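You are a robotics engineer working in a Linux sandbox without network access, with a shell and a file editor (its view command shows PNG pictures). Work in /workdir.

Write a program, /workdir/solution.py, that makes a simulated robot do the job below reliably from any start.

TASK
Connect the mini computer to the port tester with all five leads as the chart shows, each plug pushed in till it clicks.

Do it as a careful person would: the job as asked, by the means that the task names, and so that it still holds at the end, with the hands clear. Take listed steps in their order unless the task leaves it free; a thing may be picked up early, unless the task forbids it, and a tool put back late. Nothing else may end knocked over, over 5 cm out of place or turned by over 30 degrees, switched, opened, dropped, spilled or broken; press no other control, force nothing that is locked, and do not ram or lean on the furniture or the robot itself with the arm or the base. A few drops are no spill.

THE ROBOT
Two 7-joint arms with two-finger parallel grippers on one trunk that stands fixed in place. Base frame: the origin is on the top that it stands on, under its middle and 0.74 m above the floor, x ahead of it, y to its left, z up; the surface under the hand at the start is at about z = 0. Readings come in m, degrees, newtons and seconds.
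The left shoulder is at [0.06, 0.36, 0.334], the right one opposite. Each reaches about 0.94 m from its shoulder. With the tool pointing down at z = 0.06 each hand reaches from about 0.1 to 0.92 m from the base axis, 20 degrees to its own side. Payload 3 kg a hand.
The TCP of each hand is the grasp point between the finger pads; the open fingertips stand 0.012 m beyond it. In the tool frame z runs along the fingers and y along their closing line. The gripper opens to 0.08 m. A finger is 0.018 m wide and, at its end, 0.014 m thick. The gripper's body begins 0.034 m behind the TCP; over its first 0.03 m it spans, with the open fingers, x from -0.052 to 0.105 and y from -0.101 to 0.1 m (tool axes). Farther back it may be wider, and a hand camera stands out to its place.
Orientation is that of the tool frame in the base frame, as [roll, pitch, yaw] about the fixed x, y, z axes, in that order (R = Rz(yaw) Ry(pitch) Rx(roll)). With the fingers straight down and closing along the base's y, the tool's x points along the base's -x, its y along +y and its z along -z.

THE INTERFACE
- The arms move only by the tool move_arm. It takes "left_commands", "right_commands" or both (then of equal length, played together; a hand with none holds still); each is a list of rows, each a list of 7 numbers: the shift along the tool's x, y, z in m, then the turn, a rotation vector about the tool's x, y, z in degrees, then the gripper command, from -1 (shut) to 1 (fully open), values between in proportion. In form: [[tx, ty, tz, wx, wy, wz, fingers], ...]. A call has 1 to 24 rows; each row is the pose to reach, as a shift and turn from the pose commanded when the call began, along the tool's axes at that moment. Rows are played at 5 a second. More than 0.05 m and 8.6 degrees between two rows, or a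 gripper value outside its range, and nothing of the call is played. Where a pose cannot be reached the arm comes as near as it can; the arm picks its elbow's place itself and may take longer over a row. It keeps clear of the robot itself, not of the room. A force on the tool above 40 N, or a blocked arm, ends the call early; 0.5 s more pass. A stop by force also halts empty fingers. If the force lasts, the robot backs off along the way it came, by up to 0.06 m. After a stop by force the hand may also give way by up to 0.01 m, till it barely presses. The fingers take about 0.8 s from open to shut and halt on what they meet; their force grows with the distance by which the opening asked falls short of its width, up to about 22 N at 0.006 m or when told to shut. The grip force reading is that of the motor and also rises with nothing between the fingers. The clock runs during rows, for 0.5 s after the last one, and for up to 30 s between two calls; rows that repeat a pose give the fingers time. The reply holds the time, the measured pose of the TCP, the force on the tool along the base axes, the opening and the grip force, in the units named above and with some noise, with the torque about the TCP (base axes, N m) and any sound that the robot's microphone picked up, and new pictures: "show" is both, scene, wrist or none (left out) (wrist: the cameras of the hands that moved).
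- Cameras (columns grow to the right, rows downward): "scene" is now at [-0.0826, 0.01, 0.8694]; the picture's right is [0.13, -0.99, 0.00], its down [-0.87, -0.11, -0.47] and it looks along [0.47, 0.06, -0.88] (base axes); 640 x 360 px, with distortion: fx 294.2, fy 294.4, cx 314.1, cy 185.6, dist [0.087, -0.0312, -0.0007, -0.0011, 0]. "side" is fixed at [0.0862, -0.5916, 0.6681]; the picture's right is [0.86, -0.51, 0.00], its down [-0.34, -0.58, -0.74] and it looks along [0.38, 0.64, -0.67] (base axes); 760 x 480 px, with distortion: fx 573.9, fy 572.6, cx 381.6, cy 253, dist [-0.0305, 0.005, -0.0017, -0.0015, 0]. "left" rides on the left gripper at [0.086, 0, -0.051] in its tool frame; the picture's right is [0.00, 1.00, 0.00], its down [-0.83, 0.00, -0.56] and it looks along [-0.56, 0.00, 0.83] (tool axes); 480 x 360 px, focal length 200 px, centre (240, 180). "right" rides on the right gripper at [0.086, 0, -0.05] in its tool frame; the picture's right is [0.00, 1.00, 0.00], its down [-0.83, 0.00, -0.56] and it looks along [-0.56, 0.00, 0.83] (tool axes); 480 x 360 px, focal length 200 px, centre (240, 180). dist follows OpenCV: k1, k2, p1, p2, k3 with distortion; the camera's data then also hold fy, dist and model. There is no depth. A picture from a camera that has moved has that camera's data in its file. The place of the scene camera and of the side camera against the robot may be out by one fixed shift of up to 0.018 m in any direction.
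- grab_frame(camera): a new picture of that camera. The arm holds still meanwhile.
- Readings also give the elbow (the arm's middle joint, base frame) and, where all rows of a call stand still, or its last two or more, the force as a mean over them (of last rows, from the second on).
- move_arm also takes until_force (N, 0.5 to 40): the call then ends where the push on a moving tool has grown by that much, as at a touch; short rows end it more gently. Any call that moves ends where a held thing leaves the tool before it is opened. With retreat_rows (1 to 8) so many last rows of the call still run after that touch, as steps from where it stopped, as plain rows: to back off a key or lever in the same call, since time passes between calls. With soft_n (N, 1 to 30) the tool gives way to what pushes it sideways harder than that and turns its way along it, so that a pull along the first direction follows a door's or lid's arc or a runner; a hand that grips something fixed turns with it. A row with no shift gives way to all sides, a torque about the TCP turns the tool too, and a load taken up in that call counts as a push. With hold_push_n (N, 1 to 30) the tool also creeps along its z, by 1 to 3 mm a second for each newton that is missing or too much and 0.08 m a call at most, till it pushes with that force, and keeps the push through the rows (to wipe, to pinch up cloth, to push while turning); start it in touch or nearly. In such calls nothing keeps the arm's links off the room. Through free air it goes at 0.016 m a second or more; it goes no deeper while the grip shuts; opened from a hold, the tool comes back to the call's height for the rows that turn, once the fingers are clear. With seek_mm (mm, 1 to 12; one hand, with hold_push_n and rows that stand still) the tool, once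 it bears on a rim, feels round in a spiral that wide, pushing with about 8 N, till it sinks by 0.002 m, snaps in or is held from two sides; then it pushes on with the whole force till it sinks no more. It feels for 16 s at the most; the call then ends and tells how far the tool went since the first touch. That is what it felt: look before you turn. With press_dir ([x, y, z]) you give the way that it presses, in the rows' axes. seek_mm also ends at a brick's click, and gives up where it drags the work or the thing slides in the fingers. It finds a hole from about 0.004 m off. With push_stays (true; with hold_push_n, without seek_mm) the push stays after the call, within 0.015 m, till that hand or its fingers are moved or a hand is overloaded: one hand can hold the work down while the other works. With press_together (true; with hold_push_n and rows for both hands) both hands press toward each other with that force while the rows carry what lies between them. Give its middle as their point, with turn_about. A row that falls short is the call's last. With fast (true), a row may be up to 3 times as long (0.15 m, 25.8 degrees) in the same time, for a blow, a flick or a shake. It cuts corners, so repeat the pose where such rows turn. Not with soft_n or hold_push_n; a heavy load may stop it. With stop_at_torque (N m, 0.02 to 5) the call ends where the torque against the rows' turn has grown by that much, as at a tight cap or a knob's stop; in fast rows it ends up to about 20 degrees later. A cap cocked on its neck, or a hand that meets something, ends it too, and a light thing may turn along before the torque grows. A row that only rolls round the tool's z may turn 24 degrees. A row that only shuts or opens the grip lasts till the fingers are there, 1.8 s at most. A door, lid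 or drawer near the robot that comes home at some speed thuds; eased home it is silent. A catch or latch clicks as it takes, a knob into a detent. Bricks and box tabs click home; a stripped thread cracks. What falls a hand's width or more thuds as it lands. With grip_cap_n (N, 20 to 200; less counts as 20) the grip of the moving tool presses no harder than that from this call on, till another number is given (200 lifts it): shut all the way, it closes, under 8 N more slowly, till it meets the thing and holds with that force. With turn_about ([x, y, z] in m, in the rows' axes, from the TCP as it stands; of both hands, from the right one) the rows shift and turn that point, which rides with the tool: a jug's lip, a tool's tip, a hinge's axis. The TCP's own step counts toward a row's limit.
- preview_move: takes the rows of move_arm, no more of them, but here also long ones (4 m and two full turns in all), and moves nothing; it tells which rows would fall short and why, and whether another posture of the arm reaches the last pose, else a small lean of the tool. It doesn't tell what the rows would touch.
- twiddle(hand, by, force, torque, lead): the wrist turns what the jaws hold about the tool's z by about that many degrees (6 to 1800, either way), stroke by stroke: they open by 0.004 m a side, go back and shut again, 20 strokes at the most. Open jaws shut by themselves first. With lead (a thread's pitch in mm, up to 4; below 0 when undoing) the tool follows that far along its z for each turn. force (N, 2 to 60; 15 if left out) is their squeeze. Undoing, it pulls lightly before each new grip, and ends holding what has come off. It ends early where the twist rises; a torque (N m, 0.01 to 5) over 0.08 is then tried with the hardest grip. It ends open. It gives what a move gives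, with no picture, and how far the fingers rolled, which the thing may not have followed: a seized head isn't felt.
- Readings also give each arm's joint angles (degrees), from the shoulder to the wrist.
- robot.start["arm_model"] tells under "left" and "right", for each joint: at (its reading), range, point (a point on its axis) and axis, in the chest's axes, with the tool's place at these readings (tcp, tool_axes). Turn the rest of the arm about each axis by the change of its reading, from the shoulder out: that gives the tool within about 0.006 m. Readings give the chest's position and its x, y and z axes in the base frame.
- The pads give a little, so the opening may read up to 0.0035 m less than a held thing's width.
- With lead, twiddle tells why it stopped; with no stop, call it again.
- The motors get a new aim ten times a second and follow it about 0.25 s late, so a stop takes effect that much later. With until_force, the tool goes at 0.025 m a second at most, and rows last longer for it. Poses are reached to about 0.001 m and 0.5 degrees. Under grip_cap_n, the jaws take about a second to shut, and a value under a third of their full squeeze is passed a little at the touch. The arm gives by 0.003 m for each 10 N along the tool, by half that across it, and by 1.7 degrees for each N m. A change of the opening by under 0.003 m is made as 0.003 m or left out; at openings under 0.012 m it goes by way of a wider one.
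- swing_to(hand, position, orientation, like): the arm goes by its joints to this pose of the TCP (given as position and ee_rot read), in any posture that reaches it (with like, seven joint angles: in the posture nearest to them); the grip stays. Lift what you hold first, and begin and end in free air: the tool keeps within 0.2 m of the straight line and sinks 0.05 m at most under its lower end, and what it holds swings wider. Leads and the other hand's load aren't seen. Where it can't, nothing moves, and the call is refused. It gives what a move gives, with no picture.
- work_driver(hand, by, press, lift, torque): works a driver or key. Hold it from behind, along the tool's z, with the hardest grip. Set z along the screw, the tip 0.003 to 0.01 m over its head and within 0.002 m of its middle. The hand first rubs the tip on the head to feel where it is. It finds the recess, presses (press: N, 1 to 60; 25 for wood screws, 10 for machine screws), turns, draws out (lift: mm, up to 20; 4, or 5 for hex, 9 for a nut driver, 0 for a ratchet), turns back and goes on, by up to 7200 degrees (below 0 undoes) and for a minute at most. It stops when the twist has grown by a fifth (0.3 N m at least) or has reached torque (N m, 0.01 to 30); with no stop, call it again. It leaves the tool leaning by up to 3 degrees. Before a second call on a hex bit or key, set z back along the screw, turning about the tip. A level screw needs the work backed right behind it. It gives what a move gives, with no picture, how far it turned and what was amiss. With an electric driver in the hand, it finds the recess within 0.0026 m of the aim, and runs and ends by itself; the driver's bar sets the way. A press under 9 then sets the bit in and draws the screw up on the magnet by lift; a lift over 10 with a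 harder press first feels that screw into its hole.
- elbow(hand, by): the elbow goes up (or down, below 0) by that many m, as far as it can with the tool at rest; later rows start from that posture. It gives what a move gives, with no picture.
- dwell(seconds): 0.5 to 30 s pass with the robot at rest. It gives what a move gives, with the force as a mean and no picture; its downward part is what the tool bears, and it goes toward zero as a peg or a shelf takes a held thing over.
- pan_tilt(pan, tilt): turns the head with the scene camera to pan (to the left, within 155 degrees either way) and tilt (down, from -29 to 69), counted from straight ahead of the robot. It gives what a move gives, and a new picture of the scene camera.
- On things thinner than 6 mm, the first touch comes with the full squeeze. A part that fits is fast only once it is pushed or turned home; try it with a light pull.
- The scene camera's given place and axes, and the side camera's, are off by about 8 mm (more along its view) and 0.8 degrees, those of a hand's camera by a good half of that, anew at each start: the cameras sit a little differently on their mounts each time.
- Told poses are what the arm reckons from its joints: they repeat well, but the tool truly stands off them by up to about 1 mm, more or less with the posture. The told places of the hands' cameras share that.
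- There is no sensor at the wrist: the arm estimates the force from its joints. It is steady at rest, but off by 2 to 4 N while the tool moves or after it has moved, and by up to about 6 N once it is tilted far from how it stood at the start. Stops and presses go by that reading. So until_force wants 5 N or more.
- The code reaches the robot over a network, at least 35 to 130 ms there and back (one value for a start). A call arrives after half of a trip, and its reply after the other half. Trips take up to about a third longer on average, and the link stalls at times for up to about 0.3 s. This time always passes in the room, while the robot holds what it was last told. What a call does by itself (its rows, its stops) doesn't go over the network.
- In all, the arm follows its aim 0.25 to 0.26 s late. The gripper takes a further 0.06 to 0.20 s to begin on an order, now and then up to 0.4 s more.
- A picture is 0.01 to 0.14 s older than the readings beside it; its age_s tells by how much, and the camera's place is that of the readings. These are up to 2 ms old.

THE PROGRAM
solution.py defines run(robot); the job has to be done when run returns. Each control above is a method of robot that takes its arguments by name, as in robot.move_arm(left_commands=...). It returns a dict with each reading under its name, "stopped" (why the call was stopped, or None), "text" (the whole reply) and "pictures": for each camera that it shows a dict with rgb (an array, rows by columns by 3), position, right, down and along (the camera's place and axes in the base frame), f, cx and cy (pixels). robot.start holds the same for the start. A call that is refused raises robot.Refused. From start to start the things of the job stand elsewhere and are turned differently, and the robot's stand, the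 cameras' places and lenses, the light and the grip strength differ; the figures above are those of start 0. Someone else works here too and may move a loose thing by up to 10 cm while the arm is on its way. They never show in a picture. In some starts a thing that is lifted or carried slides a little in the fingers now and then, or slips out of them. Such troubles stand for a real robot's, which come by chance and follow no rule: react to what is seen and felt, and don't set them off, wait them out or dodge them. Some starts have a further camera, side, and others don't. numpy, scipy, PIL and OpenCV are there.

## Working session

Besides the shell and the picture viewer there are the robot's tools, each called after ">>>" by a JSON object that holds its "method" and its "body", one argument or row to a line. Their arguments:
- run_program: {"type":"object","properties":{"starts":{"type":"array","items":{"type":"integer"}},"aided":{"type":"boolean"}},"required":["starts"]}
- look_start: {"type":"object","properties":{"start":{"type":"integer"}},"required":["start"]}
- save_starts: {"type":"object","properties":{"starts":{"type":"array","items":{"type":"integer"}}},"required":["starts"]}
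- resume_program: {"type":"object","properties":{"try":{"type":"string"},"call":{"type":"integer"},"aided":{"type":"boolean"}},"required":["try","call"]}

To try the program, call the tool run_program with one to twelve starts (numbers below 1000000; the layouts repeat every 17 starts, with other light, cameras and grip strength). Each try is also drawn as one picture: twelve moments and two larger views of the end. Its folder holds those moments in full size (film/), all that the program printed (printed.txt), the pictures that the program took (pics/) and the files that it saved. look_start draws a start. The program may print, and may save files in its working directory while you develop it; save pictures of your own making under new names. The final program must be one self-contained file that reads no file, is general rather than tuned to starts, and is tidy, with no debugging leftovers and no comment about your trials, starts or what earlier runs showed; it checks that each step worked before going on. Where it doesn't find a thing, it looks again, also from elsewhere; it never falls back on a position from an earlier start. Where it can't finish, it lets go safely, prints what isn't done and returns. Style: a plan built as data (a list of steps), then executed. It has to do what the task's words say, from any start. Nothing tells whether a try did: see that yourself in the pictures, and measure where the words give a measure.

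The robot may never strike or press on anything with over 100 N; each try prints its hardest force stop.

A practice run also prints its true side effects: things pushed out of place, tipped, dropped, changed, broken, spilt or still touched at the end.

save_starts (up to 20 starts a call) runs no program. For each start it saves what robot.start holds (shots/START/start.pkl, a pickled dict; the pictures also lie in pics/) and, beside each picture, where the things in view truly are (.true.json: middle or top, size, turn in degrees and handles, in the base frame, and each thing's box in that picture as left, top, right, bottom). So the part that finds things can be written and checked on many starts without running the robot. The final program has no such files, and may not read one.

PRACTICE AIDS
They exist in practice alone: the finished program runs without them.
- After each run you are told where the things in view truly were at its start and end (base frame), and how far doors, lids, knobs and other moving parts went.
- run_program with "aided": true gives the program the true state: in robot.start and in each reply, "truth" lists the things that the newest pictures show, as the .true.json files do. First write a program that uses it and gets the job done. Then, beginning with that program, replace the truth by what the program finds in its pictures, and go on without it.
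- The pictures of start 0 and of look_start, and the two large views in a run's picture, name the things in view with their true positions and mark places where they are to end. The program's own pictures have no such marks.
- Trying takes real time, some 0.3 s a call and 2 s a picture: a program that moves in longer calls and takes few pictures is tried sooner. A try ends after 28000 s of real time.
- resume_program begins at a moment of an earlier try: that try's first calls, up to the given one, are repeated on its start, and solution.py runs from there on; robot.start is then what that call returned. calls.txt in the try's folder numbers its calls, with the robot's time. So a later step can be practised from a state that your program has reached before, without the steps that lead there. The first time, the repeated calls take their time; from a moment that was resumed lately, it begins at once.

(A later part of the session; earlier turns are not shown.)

```bash
cd /workdir && cat src/d_room.py src/e_arm.py
```

```text
# ---------------------------------------------------------------- where a hand can go

LEAN = 12.0
GRASP_SETBACK = 0.02
FINGER_WIDTH, FINGER_THICKNESS, FINGERTIP = 0.018, 0.014, 0.012
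LEAST_GAP, MOST_GAP = 0.003, 0.008
TRAVEL_HEIGHT = 0.115

HAND_OUTLINE = np.concatenate([part.reshape(-1, 3) for part in (
    level_grid([-0.009, 0.009], [-0.014, 0.014], FINGERTIP),
    level_grid([-0.01, 0.01], [-0.02, 0.02], -0.012),
    level_grid([-0.02, 0.02], np.linspace(-0.101, 0.101, 15), -0.034),
    level_grid([-0.032, 0.032], np.linspace(-0.101, 0.101, 9), -0.06),
    level_grid([-0.052], [-0.03, 0.0, 0.03], -0.046),
    level_grid([0.05, 0.08, 0.105], [-0.022, 0.022], -0.036))])


def on_mat(places, axes):
    """The TCP positions that put the fingertips on the mat, with their middle at these places."""
    height = FINGERTIP * abs(axes[..., 2, 2]) + FINGER_WIDTH / 2 * abs(axes[..., 2, 0])
    return raised(places - FINGERTIP * flat(axes[..., 2]), height)


def grasp_pose(kind, places, ways):
    """The TCP positions and tool axes for gripping plugs that lie at these places and point these ways."""
    axes = tool_down(np.degrees(np.angle(ways)), LEAN)
    tips = places + ways * (kind.body / 2 - GRASP_SETBACK + FINGERTIP * np.sin(np.radians(LEAN)))
    return on_mat(tips, axes), axes


class Room:
    """The fixed things that a hand has to keep clear of, as upright blocks."""

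    def __init__(self, boxes, plugged):
        panel, base = panel_of(boxes), Pose(np.zeros(3), np.eye(3))
        self.blocks = [(panel, [0.0, -0.213], [0.4, 0.213], BOXES["computer"]["height"]),
                       (boxes["tester"], [0.0, -0.101], [0.4, 0.101], BOXES["tester"]["height"]),
                       (panel, [0.008, -0.235], [0.4, 0.235], 0.02),
                       (panel, [0.14, -0.33], [0.5, 0.33], 0.35),
                       (panel, [-1.0, MAT_HALF_WIDTH], [1.0, 1.0], 1.0)]
        self.blocks += [(base, np.add(low[:2], -0.005), np.add(high[:2], 0.015), 0.4) for low, high in ARM_FEET]
        for colour, name in plugged:
            y, half = SOCKETS[name, CHART[colour]][1], KINDS[colour].width / 2
            self.blocks.append((boxes[name], [-0.05, y - half], [0.1, y + half], SOCKET_HEIGHT + 0.007))

    def clearance(self, positions, axes):
        """For each tool pose, the level distance between the hand and the nearest block (below 0: inside)."""
        points = positions[..., None, :] + HAND_OUTLINE @ np.swapaxes(axes, -1, -2)
        least = np.full(points.shape[:-1], 0.1)
        for frame, low, high, top in self.blocks:
            local = (flat(points) - flat(frame.p)) / towards(frame.heading)
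            dx = np.maximum(low[0] - local.real, local.real - high[0])
            dy = np.maximum(low[1] - local.imag, local.imag - high[1])
            distance = np.where((dx > 0) & (dy > 0), np.hypot(dx, dy), np.maximum(dx, dy))
            least = np.where(points[..., 2] < top + 0.005, np.minimum(least, distance), least)
        return least.min(-1)


# ---------------------------------------------------------------- the arms

WRIST_LENGTH = 0.21


class Arm:
    """One arm with its gripper and its hand camera."""

    def __init__(self, rig, hand):
        self.rig, self.hand, self.side = rig, hand, SIDE[hand]
        self.opening = 0.08
        self.mount = np.zeros(6)
        self.boxes = None
        self.parked = False
        self.shoulder = np.array(rig.robot.start["arm_model"][hand]["point"][0]) + rig.reply["chest position"]

    def reading(self, name):
        return self.rig.reply[f"{self.hand}_{name}"]

    @property
    def pose(self):
        return Pose(self.reading("position"), Rotation.from_euler("xyz", self.reading("ee_rot"), degrees=True).as_matrix())

    @property
    def width(self):
        return self.reading("gripper_width")

    def joints(self, positions, axes):
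        """For tool poses: the arm's bearing, its stretch to the wrist, and the last joint's angle."""
        flange = positions - WRIST_LENGTH * axes[..., 2] - self.shoulder
        bearing = np.degrees(np.angle(flat(flange)))
        heading = np.degrees(np.angle(flat(axes[..., 1]))) - 90
        return bearing, np.hypot(abs(flat(flange)) - 0.088, flange[..., 2]), wrap(self.side * (heading - bearing) + 45) - 45

    def reach(self, positions, axes):
        """For each tool pose, about how far it lies within the arm's reach (below 0: outside)."""
        _, stretch, twist = self.joints(positions, axes)
        from_mast = abs(flat(positions - WRIST_LENGTH * axes[..., 2])) - 0.16
        return np.min([stretch - 0.275, 0.69 - stretch, (150 - abs(twist + 45)) / 1000, from_mast], 0)

    def row(self, start, pose):
        step = start.inverse() @ pose
        fingers = np.clip(self.opening / 0.04 - 1, -1, 1)
        return [float(v) for v in (*step.p, *Rotation.from_matrix(step.R).as_rotvec(degrees=True), fingers)]

    def play(self, rows, **options):
        self.parked = False
        return self.rig.call("move_arm", **{f"{self.hand}_commands": rows}, **options)

    def move(self, *goals, step=0.04, rest=2, **options):
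        """Go through the goals in straight lines; returns why the arm stopped early, or None."""
        path, here = [], self.pose
        for goal in goals:
            leg = here.inverse() @ goal
            spin = Rotation.from_matrix(leg.R).as_rotvec()
            count = int(np.ceil(max(0.5, np.linalg.norm(leg.p) / step, np.degrees(np.linalg.norm(spin)) / 8)))
            path += [here.nudged(np.r_[leg.p, spin] * k / count) for k in range(1, count + 1)]
            here = goal
        path += [here] * rest
        for part in np.array_split(np.arange(len(path)), -(-len(path) // 24)):
            start = self.pose
            stopped = self.play([self.row(start, path[i]) for i in part], **options)["stopped"]
            if stopped:
                return stopped
            if self.off(path[part[-1]]) > 0.006:
                return "the pose is out of reach"
        return None

    def off(self, goal):
        """How far the tool is from a pose, a degree counting as a millimetre."""
        pose = self.pose
        return max(np.linalg.norm(pose.p - goal.p), angle_between(pose.R, goal.R) / 1000)

    def go(self, *goals, **options):
        stopped = self.move(*goals, **options)
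        if stopped:
            raise Setback(f"the {self.hand} arm stopped: {stopped}")

    def swing(self, pose):
        """Go to a pose in free air by the joints, to a posture with the elbow up and the wrist unflipped."""
        self.parked = False
        bearing, stretch, twist = self.joints(pose.p, pose.R)
        lift, bend = np.interp(stretch, [0.2, 0.42, 0.7], [-25, 10, 65]), np.interp(stretch, [0.2, 0.42, 0.7], [170, 135, 35])
        like = [float(v) for v in (-self.side * bearing, lift, 0, bend, 0, 45, twist)]
        angles = Rotation.from_matrix(pose.R).as_euler("xyz", degrees=True)
        reply = self.rig.call("swing_to", hand=self.hand, position=pose.p.tolist(), orientation=angles.tolist(), like=like)
        if reply["stopped"] or self.off(pose) > 0.01:
            raise Setback(f"the {self.hand} arm stopped: {reply['stopped']}")

    def rise(self, height=TRAVEL_HEIGHT):
        pose = self.pose
        if pose.p[2] < height - 0.005:
            self.move(Pose([*pose.p[:2], height], pose.R), rest=0)

    def lift_elbow(self):
        """Bring the elbow back over the arm if it has sunk to one side."""
        if abs(self.reading("joint angles")[2]) > 20:
            self.rig.call("elbow", hand=self.hand, by=0.2)

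    def travel(self, goal):
        """Go to a pose above the work, with the other arm out of the way."""
        self.rig.arms[OTHER[self.hand]].park()
        self.rise()
        self.lift_elbow()
        twists = [self.joints(pose.p, pose.R)[2] for pose in (self.pose, goal)]
        if self.parked or abs(twists[1] - twists[0]) > 120 or self.move(goal):
            self.rise(0.2)
            self.swing(Pose([*goal.p[:2], max(goal.p[2], 0.2)], goal.R))
            self.go(goal)
        self.lift_elbow()

    def grip(self, opening):
        self.opening = opening
        self.play([self.row(self.pose, self.pose)] * 2)

    def press(self, direction, force, wiggle=0.0, **options):
        """Push with a steady force, moving the hand a little from side to side and up and down if asked."""
        pose = self.pose
        sideways = [np.cross(direction, UP), UP, np.cross(UP, direction), -UP, 0 * UP]
        rows = [self.row(pose, pose.shifted(wiggle * way)) for way in sideways for _ in range(3 if wiggle else 1)]
        self.play(rows, hold_push_n=force, press_dir=(pose.R.T @ direction).tolist(), **options)

    def learn_offset(self, leftwards):
        """Trust the touch over the camera: a socket lay this much further left than it was seen."""
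        step = np.clip(0.6 * leftwards, -0.001, 0.001)
        self.boxes = {name: box.shifted(step * box.R[:, 1]) for name, box in self.boxes.items()}
        self.mount[0] += step

    def look(self):
        return View.of(self.rig.call("grab_frame", camera=self.hand)["pictures"][self.hand]).remounted(self.mount)

    def park(self):
        if not self.parked:
            self.rise(0.22)
            self.swing(Pose([self.shoulder[0] + 0.3, self.shoulder[1] + 0.04 * self.side, 0.55], tool_down()))
            self.parked = True


class Rig:
    """The robot, its newest readings and the number of clicks that it has heard."""

    def __init__(self, robot):
        self.robot, self.reply, self.clicks = robot, dict(robot.start), 0
        self.arms = {hand: Arm(self, hand) for hand in HANDS}

    def call(self, control, **arguments):
        try:
            reply = getattr(self.robot, control)(**arguments)
        except self.robot.Refused as refusal:
            raise Setback(f"{control} was refused: {refusal}")
        self.reply.update(reply)
        self.clicks += any(sound in (reply.get("heard") or "") for sound in ("snap", "click"))
        return reply
```

```bash
cd /workdir && cat src/f_plan.py
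```

```text
# ---------------------------------------------------------------- planning

Step = namedtuple("Step", "action details", defaults=[{}])
Option = namedtuple("Option", "cost way spot steps")
NO_OPTION = Option(np.inf, None, None, [])

SPARE_ROOM = 0.008
LEAD_REACH = 0.42
PINCH_OPENING = 0.016
FLAT_CABLE_WEIGHT = 0.3


def box_for(plug, scene, plugged):
    """The box that a plug belongs in: the one that its lead still lacks, or else the one on its side."""
    free = [name for name in BOXES if (plug.colour, name) not in plugged]
    if len(free) == 1:
        return free[0]
    mates = [other for other in scene.plugs if other.colour == plug.colour and other is not plug and other.sure]
    leftwards = plug.place.imag - mates[0].place.imag if mates else plug.way.imag
    return "computer" if leftwards > 0 else "tester"


def next_plug(scene, panel, plugged, attempts):
    """Plugs close in front of the boxes go first, before plugged leads cover them; troublesome ones wait."""
    def urgency(plug):
        x, y, _ = panel.local(plug.pose.p)
        trouble = len(attempts[plug.colour, box_for(plug, scene, plugged)]) // 6 + (not plug.sure)
        return trouble, not plug.sure, abs(y) > 0.27, -x

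    return min(scene.plugs, key=urgency)


def cable_course(cable, spots):
    """The middle, direction and length of the piece of a cable that lies around each of these spots."""
    around = abs(cable - spots[:, None]) < 0.012
    middles = around @ cable / around.sum(1)
    spread = ((cable - middles[:, None]) ** 2 * around).sum(1) / around.sum(1)
    return middles, np.exp(0.5j * np.angle(spread)), np.sqrt(12 * abs(spread))


class Planner:
    """Plans the next steps for one plug: connect it, or first make it fit to be gripped.

    Every option has a cost in metres of hindrance that it leaves; what was tried before costs more."""

    def __init__(self, scene, plug, box, arm, plugged, attempts, dice):
        self.scene, self.plug, self.box, self.arm, self.attempts, self.dice = scene, plug, box, arm, attempts, dice
        self.room, self.panel = Room(arm.boxes, plugged), panel_of(arm.boxes)
        self.anchors = [flat(arm.boxes[name].apply(SOCKETS[name, CHART[colour]] - [0.04, 0, 0]))
                        for colour, name in plugged if colour == plug.colour]
        parts = [(cable, colour, CABLE_THICKNESS) for colour, cable in scene.cables.items()]
        parts += [(other.points, other.colour, other.kind.height if other.sure else CABLE_THICKNESS) for other in scene.plugs]
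        self.places = np.concatenate([part[0] for part in parts])
        self.leads, self.heights = (np.concatenate([np.full(len(part[0]), part[i]) for part in parts]) for i in (1, 2))
        self.on_plug = self.heights > CABLE_THICKNESS
        self.foreign = (self.leads != plug.colour) | (abs(self.places - plug.place) > 0.04)
        self.here = np.array([plug.place]), np.array([plug.way])

    def plan(self, other_arm):
        """The cheapest option."""
        options = [self.connection()]
        for arm, extra in ((self.arm, 0.0), (other_arm, 0.003)):
            for way, base in ((self.shift, 0.002), (self.sweep, 0.004), (self.tow, 0.005)):
                if base + extra < min(option.cost for option in options):
                    option = way(arm)
                    options.append(option._replace(cost=option.cost + base + extra))
        return min(options, key=lambda option: option.cost)

    # -------- what is in the way

    def uniform(self, low, high, count):
        return self.dice.uniform(low, high, count)

    def weariness(self, way, spots):
        earlier = np.array([option.spot for option in self.attempts if option.way == way], complex)
        return 0.002 * len(earlier) + 0.012 * (abs(np.subtract.outer(spots, earlier)) < 0.012).sum(-1)

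    def crowding(self, places, ways, others, spare, weights=1.0, former=None):
        """How far the others reach into the fingers' room if the plug lay at these places, pointing these ways.

        With `former`, the others' present places, none of them can get to the plug's other side."""
        kind = self.plug.kind
        local = (others - places[:, None]) / ways[:, None] - (kind.body / 2 - GRASP_SETBACK + 0.001)
        sides = np.sign(local.imag)
        if former is not None:
            beside = ((former - self.plug.place) / self.plug.way).imag
            sides = np.where(abs(beside) > kind.width / 2, np.sign(beside), sides)
        depth = spare + np.minimum(kind.width / 2 + LEAST_GAP + FINGER_THICKNESS + 0.001 - sides * local.imag,
                                   FINGER_WIDTH / 2 + 0.002 - abs(local.real))
        return sum((depth * weights * (sides == side)).max(1, initial=0) for side in (1, -1))

    def confinement(self, places, ways, spare):
        """How far the room or the arm's limits rule out gripping the plug there and turning it to its socket."""
        grasp = grasp_pose(self.plug.kind, places, ways)
        twist = abs(wrap(self.arm.side * np.degrees(np.angle(ways)) + 55)) - 115
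        return np.clip([0.005 + spare - self.room.clearance(*grasp), spare - self.arm.reach(*grasp), twist / 1000], 0, None).sum(0)

    def hindrance(self, places, ways, chosen, spare, moved=None):
        """What a plug lying there would have against it; flat cables count less, as it can be lifted over them."""
        weights = np.where(self.on_plug[chosen], 1.0, FLAT_CABLE_WEIGHT)
        others, former = (self.places[chosen], None) if moved is None else (moved, self.places[chosen])
        return self.crowding(places, ways, others, spare, weights, former) + self.confinement(places, ways, spare)

    def landing_room(self, spots, headings, leans, opening, chosen):
        """How far the fingertips would be from the chosen places when set down on each of the spots."""
        local = (self.places[chosen] - spots[:, None]) / towards(headings)[:, None]
        leans = np.radians(np.broadcast_to(leans, spots.shape))[:, None]
        slope, heights = np.tan(abs(leans)) + 1e-6, self.heights[chosen]
        ahead = local.real * np.where(leans < 0, -1, 1) + FINGER_WIDTH / 2 * np.cos(leans)
        lengthwise = np.maximum(ahead - np.minimum(FINGER_WIDTH, heights / slope), -ahead - heights * slope)
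        return np.maximum(lengthwise, abs(local.imag) - FINGER_THICKNESS - opening / 2).min(1, initial=1)

    def passable(self, arm, starts, shifts, axes):
        """Whether the hand can come down at each start and move along the mat by each shift."""
        fine = arm.reach(on_mat(starts, axes) + 0.1 * UP, axes) > 0
        for part in (0.0, 0.25, 0.6, 1.0):
            positions = on_mat(starts[fine] + part * shifts[fine], axes[fine])
            fine[fine] = (self.room.clearance(positions, axes[fine]) > 0.003) & (arm.reach(positions, axes[fine]) > 0)
        return fine

    def resting_place(self, arm, grip, least):
        """The cost and the pose of a free place, at least so far off, where a hand with this grip can lay the plug."""
        plug, count = self.plug, 1200
        places = plug.place + self.uniform(least, 0.13, count) * towards(self.uniform(0, 360, count))
        along_cable = places - (plug.place - 0.12 * plug.way)
        bends = self.uniform(-30, 30, count)
        ways = along_cable / abs(along_cable) * towards(bends)
        turns = turn("z", np.degrees(np.angle(ways)))
        tool = raised(places, plug.kind.height / 2) + turns @ grip.p, turns @ grip.R
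        cost = self.hindrance(places, ways, np.flatnonzero(self.leads != plug.colour)[::2], 0.014)
        cost += 0.015 * abs(places - plug.place) + abs(bends) / 30000 + 0.1 * np.maximum(0.1 - abs(along_cable), 0)
        cost += 0.1 * np.maximum(0.025 - abs(self.places[self.on_plug & self.foreign] - places[:, None]).min(1, initial=1), 0)
        cost += sum(np.maximum(abs(places - anchor) - LEAD_REACH, 0) for anchor in self.anchors)
        cost += (self.room.clearance(*tool) < 0.006) | (arm.reach(*tool) < 0) | (self.panel.local(tool[0])[:, 0] > -0.04)
        cost += abs(np.angle(ways / plug.way, deg=True)) > 60
        best = cost.argmin()
        return cost[best], Pose(raised(places[best], plug.kind.height / 2), turns[best])

    # -------- the options

    def connection(self):
        """Grip the plug right down on the mat and push it into its socket."""
        if self.confinement(*self.here, 0.0)[0] > 0:
            return NO_OPTION
        crowding = {gap: self.crowding(*self.here, self.places[self.foreign], gap - LEAST_GAP)[0]
                    for gap in np.linspace(MOST_GAP, LEAST_GAP, 6)}
        gap = min(crowding, key=crowding.get)
        pose = Pose(*grasp_pose(self.plug.kind, self.plug.place, self.plug.way))
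        _, rest = self.resting_place(self.arm, self.plug.pose.inverse() @ pose, 0.0)
        return Option(crowding[gap] + 0.012 * (crowding[gap] > 0) + self.weariness("connect", self.plug.place),
                      "connect", self.plug.place,
                      [Step("land", dict(arm=self.arm, pose=pose, opening=self.plug.kind.width + 2 * gap)),
                       Step("take_hold", dict(plug=self.plug, rest=rest)), Step("bring_to_socket", dict(box=self.box)),
                       Step("push_home", dict(box=self.box)), Step("let_go")])

    def shift(self, arm):
        """Grip the plug's upper half, above the cables that lie beside it, and lay it on a free place."""
        plug, kind, options = self.plug, self.plug.kind, [NO_OPTION]
        local = (self.places - plug.place) / plug.way
        on_top = abs(local.imag) < kind.width / 2 - 0.002
        in_the_way = np.flatnonzero(self.foreign & (self.on_plug | on_top))
        for along, heading, gap in product((0.0, -0.008, 0.008), (0, 180), (0.005, LEAST_GAP)):
            spot, heading = np.array([plug.place + along * plug.way]), np.array([plug.pose.heading + heading])
            axes, opening = tool_down(heading), kind.width + 2 * gap
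            if self.landing_room(spot, heading, 0.0, opening, in_the_way) > 0.0005 and self.passable(arm, spot, 0 * spot, axes):
                pose = Pose(on_mat(spot, axes)[0] + (CABLE_THICKNESS + 0.0005) * UP, axes[0])
                cost, rest = self.resting_place(arm, plug.pose.inverse() @ pose, 0.015)
                options.append(Option(cost + 0.1 * abs(along) + 0.2 * (0.005 - gap) + self.weariness("shift", plug.place),
                                      "shift", plug.place,
                                      [Step("lower", dict(arm=arm, pose=pose, opening=opening)),
                                       Step("take_hold", dict(plug=plug, rest=rest)), Step("put_down")]))
                if len(options) > 2:
                    break
        return min(options, key=lambda option: option.cost)

    def strokes(self, arm, near):
        """Random strokes of the shut fingers, upright or leaning back, that can start on the bare mat."""
        count = 5000
        chances = 1 / (0.02 + abs(self.places[near] - self.plug.place))
        contacts = self.dice.choice(self.places[near], count, p=chances / chances.sum())
        pushes = self.panel.heading + 180 + self.uniform(-1, 1, count) * self.dice.choice([35, 180], count)
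        leans = self.dice.choice([0.0, 0.0, 20.0, -32.0], count)
        headings = pushes + 180 * (leans > 0) + 90 * self.dice.integers(4, size=count) * (leans == 0)
        askew = wrap(2 * (headings - self.panel.heading)) / 2
        headings -= askew * (abs(askew) < self.dice.choice([0, 35], count))
        run_up = self.uniform(0.006, 0.03, count)
        starts, shifts = contacts - run_up * towards(pushes), (run_up + self.uniform(0.005, 0.1, count)) * towards(pushes)
        axes, landing = tool_down(headings, leans), self.landing_room(starts, headings, leans, 0.0, near)
        keep = landing > -0.001
        keep[keep] = self.passable(arm, starts[keep], shifts[keep], axes[keep])
        return starts[keep], shifts[keep], axes[keep], landing[keep]

    def sweep(self, arm):
        """Push the plug's lead, or what lies against it, aside with the shut fingers."""
        plug = self.plug
        near = np.flatnonzero(abs(self.places - plug.place) < 0.18)[::2]
        starts, shifts, axes, landing = self.strokes(arm, near)
        if not len(starts):
            return NO_OPTION
        places, leads, foreign, on_plug = self.places[near], self.leads[near], self.foreign[near], self.on_plug[near]
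        ways = (shifts / abs(shifts))[:, None]
        local = (places - starts[:, None]) / ways
        depth = (abs(shifts)[:, None] + 0.01 - local.real).clip(0) * ((abs(local.imag) < 0.012) & (local.real > 0))
        after = np.tile(np.r_[places, plug.place + plug.way * np.array([0.015, -0.015])], (len(starts), 1))
        glancing = np.zeros(len(starts), bool)
        for colour in np.unique(leads):
            own = np.r_[leads == colour, [colour == plug.colour] * 2]
            lead, hits = places[leads == colour], depth[:, leads == colour]
            contact, push = hits.argmax(1), hits.max(1)
            glancing |= (push > 0) & (abs((cable_course(lead, lead)[1][contact] / ways[:, 0]).imag) < 0.65)
            after[:, own] += ways * push[:, None] * np.clip(1.25 - abs(after[:, own] - lead[contact, None]) / 0.14, 0, 1)
        after, (front, rear) = after[:, :-2], after[:, -2:].T

        cost = self.hindrance((front + rear) / 2, (front - rear) / abs(front - rear), near[foreign], SPARE_ROOM, after[:, foreign])
        cost[cost >= 0.8 * self.hindrance(*self.here, near[foreign], SPARE_ROOM)] = np.inf
        cost += 0.02 * abs(shifts) + 300 * np.maximum(0.007 - landing, 0) ** 2 + 0.02 * glancing + self.weariness("sweep", starts)
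        on_nose = on_plug & ~foreign & (((places - plug.place) / plug.way).real > 0)
        cost += 0.004 * (depth[:, on_plug] > 0).any(1) + 0.008 * (depth[:, on_nose] > 0).any(1)
        cost += 0.04 * abs(after - places)[:, on_plug & foreign].max(1, initial=0)
        best = cost.argmin()
        return Option(cost[best], "sweep", starts[best],
                      [Step("land", dict(arm=arm, pose=Pose(on_mat(starts[best], axes[best]), axes[best]), opening=0.0)),
                       Step("drag", dict(shift=shifts[best])), Step("let_go")])

    def tow(self, arm):
        """Pinch the plug's cable and pull the plug along by it."""
        plug, cable, count = self.plug, self.scene.cables[self.plug.colour], 1500
        usable = (abs(cable - plug.place) > 0.045) & (abs(cable - plug.place) < 0.24)
        for anchor in self.anchors:
            usable &= abs(cable - anchor) > 0.1
        if not usable.any():
            return NO_OPTION
        starts, course, length = cable_course(cable, self.dice.choice(cable[usable], count))
        headings = np.degrees(np.angle(course)) + 180 * self.dice.integers(2, size=count) + self.uniform(-20, 20, count)
        axes = tool_down(headings)
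        back = (starts - plug.place) / abs(starts - plug.place)
        shifts = self.uniform(0.03, 0.18, count) * back * towards(self.uniform(-30, 30, count))
        landing = self.landing_room(starts, headings, 0.0, PINCH_OPENING, np.flatnonzero((self.leads != plug.colour) | self.on_plug)[::2])
        keep = (landing > 0.002) & (length > 0.017)
        for anchor in self.anchors:
            keep &= abs(starts + shifts - anchor) + abs(starts - plug.place) < LEAD_REACH + 0.04
        keep[keep] = self.passable(arm, starts[keep], shifts[keep], axes[keep])
        if not keep.any():
            return NO_OPTION
        starts, shifts, axes, landing = starts[keep], shifts[keep], axes[keep], landing[keep]

        ways = (plug.place - starts - shifts) / abs(plug.place - starts - shifts)
        cost = self.hindrance(starts + shifts + ways * abs(starts - plug.place), ways,
                              np.flatnonzero(self.leads != plug.colour)[::2], SPARE_ROOM)
        cost += 0.02 * (abs(shifts) + abs(starts - plug.place)) + np.maximum(0.006 - landing, 0) + self.weariness("tow", starts)
        best = cost.argmin()
        return Option(cost[best], "tow", starts[best],
                      [Step("land", dict(arm=arm, pose=Pose(on_mat(starts[best], axes[best]), axes[best]), opening=PINCH_OPENING)),
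                       Step("pinch"), Step("drag", dict(shift=shifts[best])), Step("let_go")])
```

```bash
cd /workdir && cat src/g_job.py; cat dev/watch.py dev/x_main.py mk.sh
```

```text
# ---------------------------------------------------------------- doing the job

Held = namedtuple("Held", "plug grip rest")

MOST_ROUNDS = 90
SEARCH_STATIONS = [(0.3, 0.0), (0.26, 0.08), (0.26, -0.08), (0.33, 0.0), (0.28, 0.04)]
CALIBRATION_STATIONS = [(-0.085, 0.03, 0.11, -35, 15), (-0.055, -0.112, 0.075, 0, 15), (-0.075, -0.17, 0.11, 35, 10)]
SURVEY_STATIONS = [(-0.045, 0.2, 0.25), (-0.045, -0.2, 0.25), (-0.1, -0.3, 0.18), (-0.1, 0.0, 0.18), (-0.1, 0.3, 0.18),
                   (0.02, 0.33, 0.2), (0.02, -0.33, 0.2)]


class Job:
    """What has been done so far, and the steps that plans are made of."""

    def __init__(self, robot):
        self.rig = Rig(robot)
        self.arm = self.rig.arms["left"]
        self.held = None
        self.mat_height = 0.0
        self.plugged = set()
        self.attempts = defaultdict(list)
        self.dice = np.random.default_rng(1)

    def execute(self, steps):
        for step in steps:
            getattr(self, step.action)(**step.details)

    def reach_for(self, arm, goal):
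        self.arm = arm
        arm.travel(goal)

    # -------- looking

    def find_boxes(self, arm):
        """Find the boxes with this hand's camera and calibrate the camera on their sockets."""
        known = self.rig.arms[OTHER[arm.hand]].boxes
        middle = panel_of(known).p[1] if known else 0.04
        for x, y in SEARCH_STATIONS:
            with suppress(Setback):
                self.reach_for(arm, Pose([x, middle + y, 0.17], tool_down()))
                return self.calibrate_camera(arm)
        raise Setback("the boxes and their sockets were not found")

    @staticmethod
    def calibrate_camera(arm):
        view = arm.look()
        boxes, score = search_boxes(view)
        sightings = [(view, find_holes(view, boxes, 0.006))]
        if score < 0.6 or len(sightings[0][1]) < 4:
            raise Setback("the boxes are not in sight")
        boxes, mount, misfit = calibrate(sightings, boxes, arm.mount)
        panel = panel_of(boxes)
        for x, y, z, heading, lean in CALIBRATION_STATIONS:
            arm.move(panel @ Pose([x, y * arm.side, z], tool_down(heading * arm.side, lean)), rest=3)
            view = arm.look()
            sightings.append((view, find_holes(view.remounted(mount), boxes, 0.009)))
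            boxes, mount, misfit = calibrate(sightings, boxes, mount)
        if misfit > 0.4 or sum(len(holes) for _, holes in sightings) < 15:
            raise Setback("the sockets were not seen well enough")
        arm.boxes, arm.mount = boxes, mount

    def survey(self):
        """Views from above and the scene in them; more are taken while no plug is clearly seen."""
        arm, views = self.arm, []
        face, nearer_side = panel_of(arm.boxes).p[0], np.copysign(1, arm.pose.p[1])
        for x, y, z in SURVEY_STATIONS:
            station = Pose([face + x, y * nearer_side, z], tool_down(0, -25))
            if arm.reach(station.p, station.R) > 0 and Room(arm.boxes, ()).clearance(station.p, station.R) > 0.01:
                with suppress(Setback):
                    self.reach_for(arm, station)
                    views.append(arm.look())
                if len(views) >= 2:
                    scene = Scene(views, arm.boxes, self.plugged)
                    if any(plug.sure for plug in scene.plugs):
                        return views, scene
        return views, Scene(views, arm.boxes, self.plugged)

    def look_closely(self, arm, plug, views):
        """The scene with a close view of a plug added, and that plug in it."""
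        for heading, lean in ((plug.pose.heading, LEAN), (-90 * arm.side, 0), (0, -10)):
            hover = Pose(raised(plug.place - 0.005 * towards(heading), TRAVEL_HEIGHT), tool_down(heading, lean))
            if arm.reach(hover.p, hover.R) > 0 and Room(arm.boxes, ()).clearance(hover.p, hover.R) > 0.005:
                self.reach_for(arm, hover)
                views = views + [arm.look()]
                break
        scene = Scene(views, arm.boxes, self.plugged)
        for seen in scene.plugs:
            if seen.colour == plug.colour and abs(seen.place - plug.place) < 0.025:
                return scene, seen
        raise Setback("the plug is no longer where it was seen")

    # -------- steps on the mat

    def descend(self, arm, pose, opening, depth):
        """Lower the hand to a pose and so much further, or to a touch; returns how far above the pose it ends."""
        arm.rise()
        arm.opening = opening
        self.reach_for(arm, Pose([*pose.p[:2], TRAVEL_HEIGHT], pose.R))
        arm.go(pose.shifted(0.045 * UP), rest=1)
        if not arm.move(pose.shifted(0.014 * UP), step=0.005, rest=1, until_force=8):
            arm.move(pose.shifted(-depth * UP), step=0.002, until_force=6)
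        height = arm.pose.p[2] - pose.p[2]
        if arm.off(pose.shifted(height * UP)) > 0.003:
            raise Setback("the fingers were pushed aside")
        return height

    def land(self, arm, pose, opening):
        """Set the fingertips down on the bare mat, and ease them off it."""
        self.mat_height = self.descend(arm, pose, opening, 0.005)
        if self.mat_height > 0.002:
            raise Setback("the fingers came down on something")
        arm.go(arm.pose.shifted(0.0006 * UP), rest=1)

    def lower(self, arm, pose, opening):
        """Bring the fingertips down to just above the cables."""
        self.mat_height = 0.0
        if self.descend(arm, pose, opening, 0.0) > 0.003:
            raise Setback("the fingers came down on something")

    def pinch(self):
        self.arm.grip(0.0)
        if self.arm.width < 0.001:
            raise Setback("the fingers missed the cable")
        self.arm.go(self.arm.pose.shifted(0.01 * UP), rest=0)

    def drag(self, shift):
        if self.arm.move(self.arm.pose.shifted(raised(shift, 0.0)), step=0.005, rest=0, until_force=9):
            raise Setback("the lead resists")

    def let_go(self):
        """Open the fingers a little if they hold something, and lift the hand."""
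        arm, self.held = self.arm, None
        if arm.opening == 0 and arm.width > 0.001:
            arm.grip(max(arm.width + 0.007, 0.013))
        arm.rise()

    # -------- steps with a plug in the hand

    def take_hold(self, plug, rest):
        arm = self.arm
        arm.grip(0.0)
        if not -0.002 < arm.width - plug.kind.width < 0.001:
            raise Setback("the fingers do not hold the plug")
        (along, _, height), tool = plug.pose.local(arm.pose.p), arm.pose
        askew = wrap(2 * (np.degrees(np.angle(flat(tool.R[:, 1]) / plug.way)) - 90)) / 2
        axes = plug.pose.R.T @ turn("z", -askew) @ tool.R
        self.held = Held(plug, Pose([along, 0.0, height - self.mat_height], axes), rest)

    def check_held(self):
        if self.arm.width < self.held.plug.kind.width - 0.003:
            self.held = None
            raise Setback("the plug slipped out of the fingers")

    def before_socket(self, box, distance, height=0.0):
        """The tool pose that holds the plug's tip this far in front of its socket."""
        plug, grip, _ = self.held
        place = SOCKETS[box, CHART[plug.colour]] + [-plug.kind.body / 2 - plug.kind.nose - distance, 0.0, height]
        return self.arm.boxes[box] @ Pose(place, np.eye(3)) @ grip

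    def bring_to_socket(self, box):
        arm, above = self.arm, self.before_socket(box, 0.03, 0.032)
        lifted = Pose([*arm.pose.p[:2], above.p[2]], arm.pose.R)
        clear = Pose([min(lifted.p[0], above.p[0]), *lifted.p[1:]], lifted.R)
        arm.go(lifted, clear, above, step=0.02, rest=1)
        self.check_held()
        arm.go(self.before_socket(box, 0.012, 0.024), self.before_socket(box, 0.012), step=0.005, rest=1, until_force=8)

    def push_home(self, box):
        """Touch the socket, feel for its hole and push till the plug clicks."""
        arm, plug, clicks = self.arm, self.held.plug, self.rig.clicks
        frame = arm.boxes[box]
        for search in (4, 7, 10):
            arm.move(self.before_socket(box, -0.005), step=0.0015, rest=0, until_force=6)
            self.check_held()
            touch = arm.pose
            if self.rig.clicks == clicks:
                arm.press(frame.R[:, 0], 27, seek_mm=search)
            if self.rig.clicks == clicks and frame.local(arm.pose.p)[0] - frame.local(touch.p)[0] > 0.004:
                arm.press(frame.R[:, 0], 30, wiggle=0.001)
            if self.rig.clicks > clicks:
                self.plugged.add((plug.colour, box))
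                arm.learn_offset((frame.local(arm.pose.p) - frame.local(self.before_socket(box, 0.0).p))[1])
                return
            arm.move(arm.pose.shifted(-0.018 * frame.R[:, 0]), step=0.003, rest=0, until_force=15)
            arm.go(self.before_socket(box, 0.01), step=0.005, until_force=15)
        raise Setback("the plug did not click in")

    def put_down(self):
        """Lay the plug that is in the hand on its resting place."""
        arm, goal = self.arm, self.held.rest @ self.held.grip
        beside_boxes = panel_of(arm.boxes).local(arm.pose.p)[0] > -0.01
        lifted, above = (Pose([*pose.p[:2], 0.1 if beside_boxes else 0.07], pose.R) for pose in (arm.pose, goal))
        arm.move(lifted, above, goal.shifted(0.02 * UP), step=0.02, rest=0)
        arm.move(Pose([*arm.pose.p[:2], goal.p[2] - 0.001], arm.pose.R), step=0.003, rest=1, until_force=6)
        self.let_go()

    # -------- the whole job

    def next_steps(self):
        """Look at the mat and plan what to do about the plug that lies best."""
        views, scene = self.survey()
        if not scene.plugs:
            self.arm = self.rig.arms[OTHER[self.arm.hand]]
            raise Setback("no loose plug is in sight")
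        plug = next_plug(scene, panel_of(self.arm.boxes), self.plugged, self.attempts)
        box = box_for(plug, scene, self.plugged)
        arm, attempts = self.rig.arms[BOXES[box]["hand"]], self.attempts[plug.colour, box]
        attempts.append(NO_OPTION)
        scene, plug = self.look_closely(arm, plug, views)
        attempts[-1] = Planner(scene, plug, box, arm, self.plugged, attempts, self.dice).plan(self.rig.arms[OTHER[arm.hand]])
        if attempts[-1].cost > 0.5:
            raise Setback(f"there is no way to get at the {plug.colour} plug")
        return attempts[-1].steps

    def connect_all(self):
        for _ in range(MOST_ROUNDS):
            if len(self.plugged) == len(SOCKETS):
                return
            try:
                self.execute(self.next_steps())
            except Setback as setback:
                print(f"Trying again, as {setback}.")
                self.free_the_hand()

    def free_the_hand(self):
        with suppress(Setback):
            self.put_down() if self.held else self.let_go()

    def finish(self):
        self.free_the_hand()
        for arm in self.rig.arms.values():
            with suppress(Setback):
                arm.park()


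def run(robot):
    job = Job(robot)
    plan = [Step("find_boxes", dict(arm=arm)) for arm in job.rig.arms.values()] + [Step("connect_all")]
    try:
        job.execute(plan)
    except Setback as setback:
        print(f"Stopped, as {setback}.")
    job.finish()
    missing = [f"{colour} lead to {name}" for colour in CHART for name in BOXES if (colour, name) not in job.plugged]
    print("Not connected: " + ", ".join(missing) if missing else "All five leads are connected.")

# ---- development watchdog
import time as _time, pickle as _pickle
class Budget(BaseException): pass
class Watch:
    def __init__(s, robot, calls, secs):
        s._r, s._calls, s._secs, s._t0, s._n = robot, calls, secs, _time.time(), 0
        s.start, s.Refused = robot.start, robot.Refused
        s.log = []; s.spent = {}
    def __getattr__(s, name):
        f = getattr(s._r, name)
        def g(**kw):
            s._n += 1
            if s._n > s._calls or _time.time() - s._t0 > s._secs: raise Budget()
            t = _time.time()
            try: r = f(**kw)
            finally:
                e = s.spent.setdefault(name, [0, 0.0]); e[0] += 1; e[1] += _time.time() - t
            s.log.append((s._n, name, kw, {k: ({c: {a: b for a, b in p.items() if a != 'rgb'} for c, p in v.items()} if k == 'pictures' else v) for k, v in r.items() if k != 'text' or name == 'preview_move'}))
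            return r
        return g
    def done(s):
        _pickle.dump(s.log, open('log.pkl', 'wb'))
        print('real %.0f s' % (_time.time() - s._t0), {k: (v[0], round(v[1])) for k, v in s.spent.items()})

_run = run
_plan = Planner.plan
_dump = []
def _plan2(self, other):
    o = _plan(self, other)
    d = dict(n=_W._n, plug=(self.plug.colour, self.plug.pose.p, self.plug.pose.heading, self.plug.score), box=self.box, h=o.cost, way=o.way, plugged=set(_J.plugged),
             cables=self.scene.cables, plugs=[(p.colour, p.pose.p, p.pose.heading, p.score) for p in self.scene.plugs], panel=self.panel.p,
             steps=[(s.action, {k: (v.p, v.R) if isinstance(v, Pose) else v.hand if isinstance(v, Arm) else v for k, v in s.details.items() if k != 'plug'}) for s in o.steps])
    _dump.append(d)
    print('#%d c%d %s>%s %s h%d s%.2f %s %.3f %s' % (len(_dump) - 1, _W._n, self.plug.colour, self.box[0], (self.plug.pose.p[:2] * 1000).round(), self.plug.pose.heading, self.plug.score, o.way, o.cost,
          'other' if o.steps and o.steps[0].details['arm'] is other else ''))
    return o
Planner.plan = _plan2
_sinit = Setback.__init__
def _sinit2(self, text):
    _sinit(self, text)
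    if _dump: _dump[-1].setdefault('end', text)
    _notes.append((_W._n, text))
Setback.__init__ = _sinit2
_notes = []
_init = Job.__init__
def _init2(self, robot):
    global _J
    _J = self; _init(self, robot)
Job.__init__ = _init2
_finish = Job.finish
def _finish2(self):
    if len(self.plugged) == 10 and not hasattr(Job, 'inspect'):
        arm = self.arm
        for name, box in arm.boxes.items():
            for x, z, lean in ((-0.03, 0.115, -10), (-0.02, 0.13, 0)):
                with suppress(Setback):
                    self.reach_for(arm, box @ Pose([x, 0, z], tool_down(0, lean))); arm.look()
    _finish(self)
Job.finish = _finish2
def run(robot):
    global _W
    _W = Watch(robot, CALLS, SECS)
    try: _run(_W)
    except Budget: print('BUDGET', sorted(_J.plugged))
    finally:
        _W.done()
        _pickle.dump(dict(rounds=_dump, notes=_notes, cal={h: (a.mount, {n: (b.p, b.R) for n, b in (a.boxes or {}).items()}) for h, a in _J.rig.arms.items()}), open('info.pkl', 'wb'))
CALLS, SECS = 750, 2700
#!/bin/sh
cd /workdir; cat src/*.py dev/watch.py dev/${1:-x_main}.py > solution.py; python -m py_compile solution.py
```

```bash
cd /workdir && for f in lg tr rd t14 dry t15 mos; do echo "--- $f"; cat dev/$f.py; done; ls runs; ls runs/009_start58 | head -30
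```

```text
--- lg
import sys,pickle,numpy as np
L=pickle.load(open(sys.argv[1]+'/log.pkl','rb')); a,b=int(sys.argv[2]),int(sys.argv[3])
for n,name,kw,r in L:
    if not a<=n<=b: continue
    h='left' if 'left_commands' in kw or kw.get('hand')=='left' or kw.get('camera')=='left' else 'right'
    if name=='grab_frame': print(n,'pic',h); continue
    o={k:v for k,v in kw.items() if 'commands' not in k and k not in('hand','like','press_dir','orientation','position')}
    print(n,name[:5],h[0],len(kw.get(h+'_commands',[])),o,(np.array(r[h+'_position'])*1000).round(1),r[h+'_ee_rot'],'F',r[h+'_contact_force'],'w',r[h+'_gripper_width'],'t',r['clock'],r.get('heard',''),(r['stopped'] or '')[8:110],[v for k,v in r.items() if 'first touch' in k] or '', r[h+'_joint angles'] if len(sys.argv)>4 else '')
--- tr
# track true plug places over a run, sounds and hard stops
import sys,pickle,numpy as np
d=sys.argv[1]; L=pickle.load(open(d+'/log.pkl','rb')); col=sys.argv[2] if len(sys.argv)>2 else None
last=None
for n,name,kw,r in L:
    if r.get('heard') and not col: print(n,name,'heard',r['heard'],{k:v for k,v in kw.items() if k in('seek_mm','until_force','hold_push_n')})
    s=r.get('stopped') or ''
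    if s and 'as was asked' not in s and 'sank' not in s: print(n,name,{k:v for k,v in kw.items() if k in('seek_mm','until_force','hold_push_n')},s[:130])
    if col and name=='grab_frame':
        now=[(t['centre'],t['yaw'],t['tilt']) for t in r.get('truth',[]) if t['name']==col+' plug']
        if len(now)==2 and now!=last: print(n,now); last=now
--- rd
import sys
__name__='x'
exec(open('/workdir/dev/t8.py').read())
d=sys.argv[1]; R=pickle.load(open(d+'/info.pkl','rb'))['rounds']
a,b=(int(sys.argv[2]),int(sys.argv[3])) if len(sys.argv)>2 else (0,99)
sel=[(i,r) for i,r in enumerate(R) if a<=i<=b]
cols=3 if len(sel)>8 else 2
show('/workdir/v/a.png',[drawround(r,470 if cols==3 else 700,'#%d'%i) for i,r in sel],cols)
--- t14
import sys
__name__='x'
exec(open('/workdir/dev/t12.py').read().split("if sys.argv[0]")[0])
rig=FakeRig(); ims=[]; dice=np.random.default_rng(0)
for a in sys.argv[1:]:
    d,sel=a.split(':'); sel=[int(x) for x in sel.split(',')]
    for i,r,vs,boxes,plugged,truth in scenes('/workdir/runs/'+d,sel):
        for h in HANDS: rig.arms[h].boxes=boxes
        sc=Scene(vs,boxes,plugged)
        ps=[p for p in sc.plugs if p.colour==r['plug'][0] and abs(p.place-flat(r['plug'][1]))<0.03]
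        if not ps: print(d,i,'lost'); continue
        arm=rig.arms[BOXES[r['box']]['hand']]
        t=time.time(); pl=Planner(sc,ps[0],r['box'],arm,plugged,[],dice); o=pl.plan(rig.arms[OTHER[arm.hand]])
        print(d,i,ps[0].colour,o.way,'%.3f'%o.cost,'%.1fs'%(time.time()-t),o.steps and o.steps[0].details['arm'] is arm)
        ims.append(drawround(asdict(pl,o),470,d[-2:]+'#%d'%i))
show('/workdir/v/a.png',ims,3)
--- dry
import sys
__name__='x'
exec(open('/workdir/dev/t12.py').read().split("if sys.argv[0]")[0])
class Fake:
    class Refused(Exception): pass
    def __init__(s):
        s.start=pickle.load(open('/workdir/shots/5/start.pkl','rb')); s.r=dict(s.start); s.n=0
    def get(s,h): return Pose(s.r[h+'_position'],Rotation.from_euler('xyz',s.r[h+'_ee_rot'],degrees=True).as_matrix())
    def put(s,h,p): s.r[h+'_position']=p.p.tolist(); s.r[h+'_ee_rot']=Rotation.from_matrix(p.R).as_euler('xyz',degrees=True).tolist()
    def move_arm(s,**k):
        h='left' if 'left_commands' in k else 'right'; rows=np.array(k[h+'_commands']); assert 1<=len(rows)<=24
        d=np.diff(np.vstack([np.zeros(7),rows]),axis=0); assert np.linalg.norm(d[:,:3],axis=1).max()<0.05
        p=s.get(h).nudged(np.r_[rows[-1,:3],np.radians(rows[-1,3:6])]); st=None
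        low=on_mat(0j,p.R)[2]
        if p.p[2]<low: p.p[2]=low; st='touch'
        s.put(h,p); s.r[h+'_gripper_width']=max((rows[-1,6]+1)*0.04,s.w); s.n+=1
        return dict(s.r,stopped=st,heard='snap' if 'seek_mm' in k and s.n%3==0 else '')
    def swing_to(s,hand,position,orientation,like): s.r[hand+'_position']=position; s.r[hand+'_ee_rot']=orientation; return dict(s.r,stopped=None)
for i,r,vs,boxes,plugged,truth in scenes('/workdir/runs/008_start5',[0,1,7,12,18,21]):
    f=Fake(); job=Job(f)
    for a in job.rig.arms.values(): a.boxes=boxes
    job.plugged=plugged; sc=Scene(vs,boxes,plugged)
    plug=[p for p in sc.plugs if p.colour==r['plug'][0] and abs(p.place-flat(r['plug'][1]))<0.03][0]; f.w=plug.kind.width-0.001
    arm=job.rig.arms[BOXES[r['box']]['hand']]; pl=Planner(sc,plug,r['box'],arm,plugged,[],job.dice)
    for o in (pl.connection(),pl.shift(arm),pl.sweep(arm),pl.tow(arm)):
        try: job.execute(o.steps); print(i,o.way,'ok',f.n)
        except Setback as e: print(i,o.way,e); job.free_the_hand()
    job.finish()
--- t15
import sys
__name__='x'
exec(open('/workdir/dev/t9.py').read())
ims=[]
for d in sys.argv[1:]:
    info,C,F,view=opened(d); ns=sorted(F)[-4:]
    for k in (0,1):
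        out=[]
        for n,name in zip(ns[k::2],BOXES):
            h=C[n][0]['camera']; boxes={m:Pose(*b) for m,b in info['cal'][h][1].items()}; v=view(n); t=tints(v)
            for c in KINDS:
                p=seated_plug(boxes,c,name); a,o=judge_seat(v,t,p)
                out.append('%s %.2f %+.1f'%(c[:3],a,o*1000))
            if k==0 and name=='tester': ims+=[v.rgb[60:260,60:420],t['white'][60:260,60:420]*255,t['black'][60:260,60:420]*255]
        print(d[-2:],k,' | '.join(out))
show('/workdir/v/a.png',ims,3)
--- mos
import sys, cv2, numpy as np
def mosaic(files, out, cols=3, sc=1.0, size=(480,360)):
    ims=[]
    for f in files:
        im=cv2.imread(f) if isinstance(f,str) else f
        im=cv2.resize(im,(int(size[0]*sc),int(size[1]*sc)),interpolation=cv2.INTER_CUBIC)
        if isinstance(f,str): cv2.putText(im,f.split('/')[-1],(5,15),0,0.5,(0,255,255),1)
        ims.append(im)
    while len(ims)%cols: ims.append(np.zeros_like(ims[0]))
    cv2.imwrite(out,np.vstack([np.hstack(ims[i:i+cols]) for i in range(0,len(ims),cols)]))
if __name__=='__main__':
    mosaic(sys.argv[4:],sys.argv[1],int(sys.argv[2]),float(sys.argv[3]))
002_start0
003_start0
004_start0
005_start0
005_start14
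005_start8
006_start17
006_start19
006_start20
006_start23
006_start24
006_start25
006_start29
006_start31
007_start34
007_start36
007_start41
007_start42
007_start48
008_start1
008_start10
008_start15
008_start5
008_start7
008_start9
009_start51
009_start53
009_start54
009_start55
009_start57
009_start58
009_start59
009_start65
calls.txt
film
film.png
info.pkl
log.pkl
pics
printed.txt
solution.py
```

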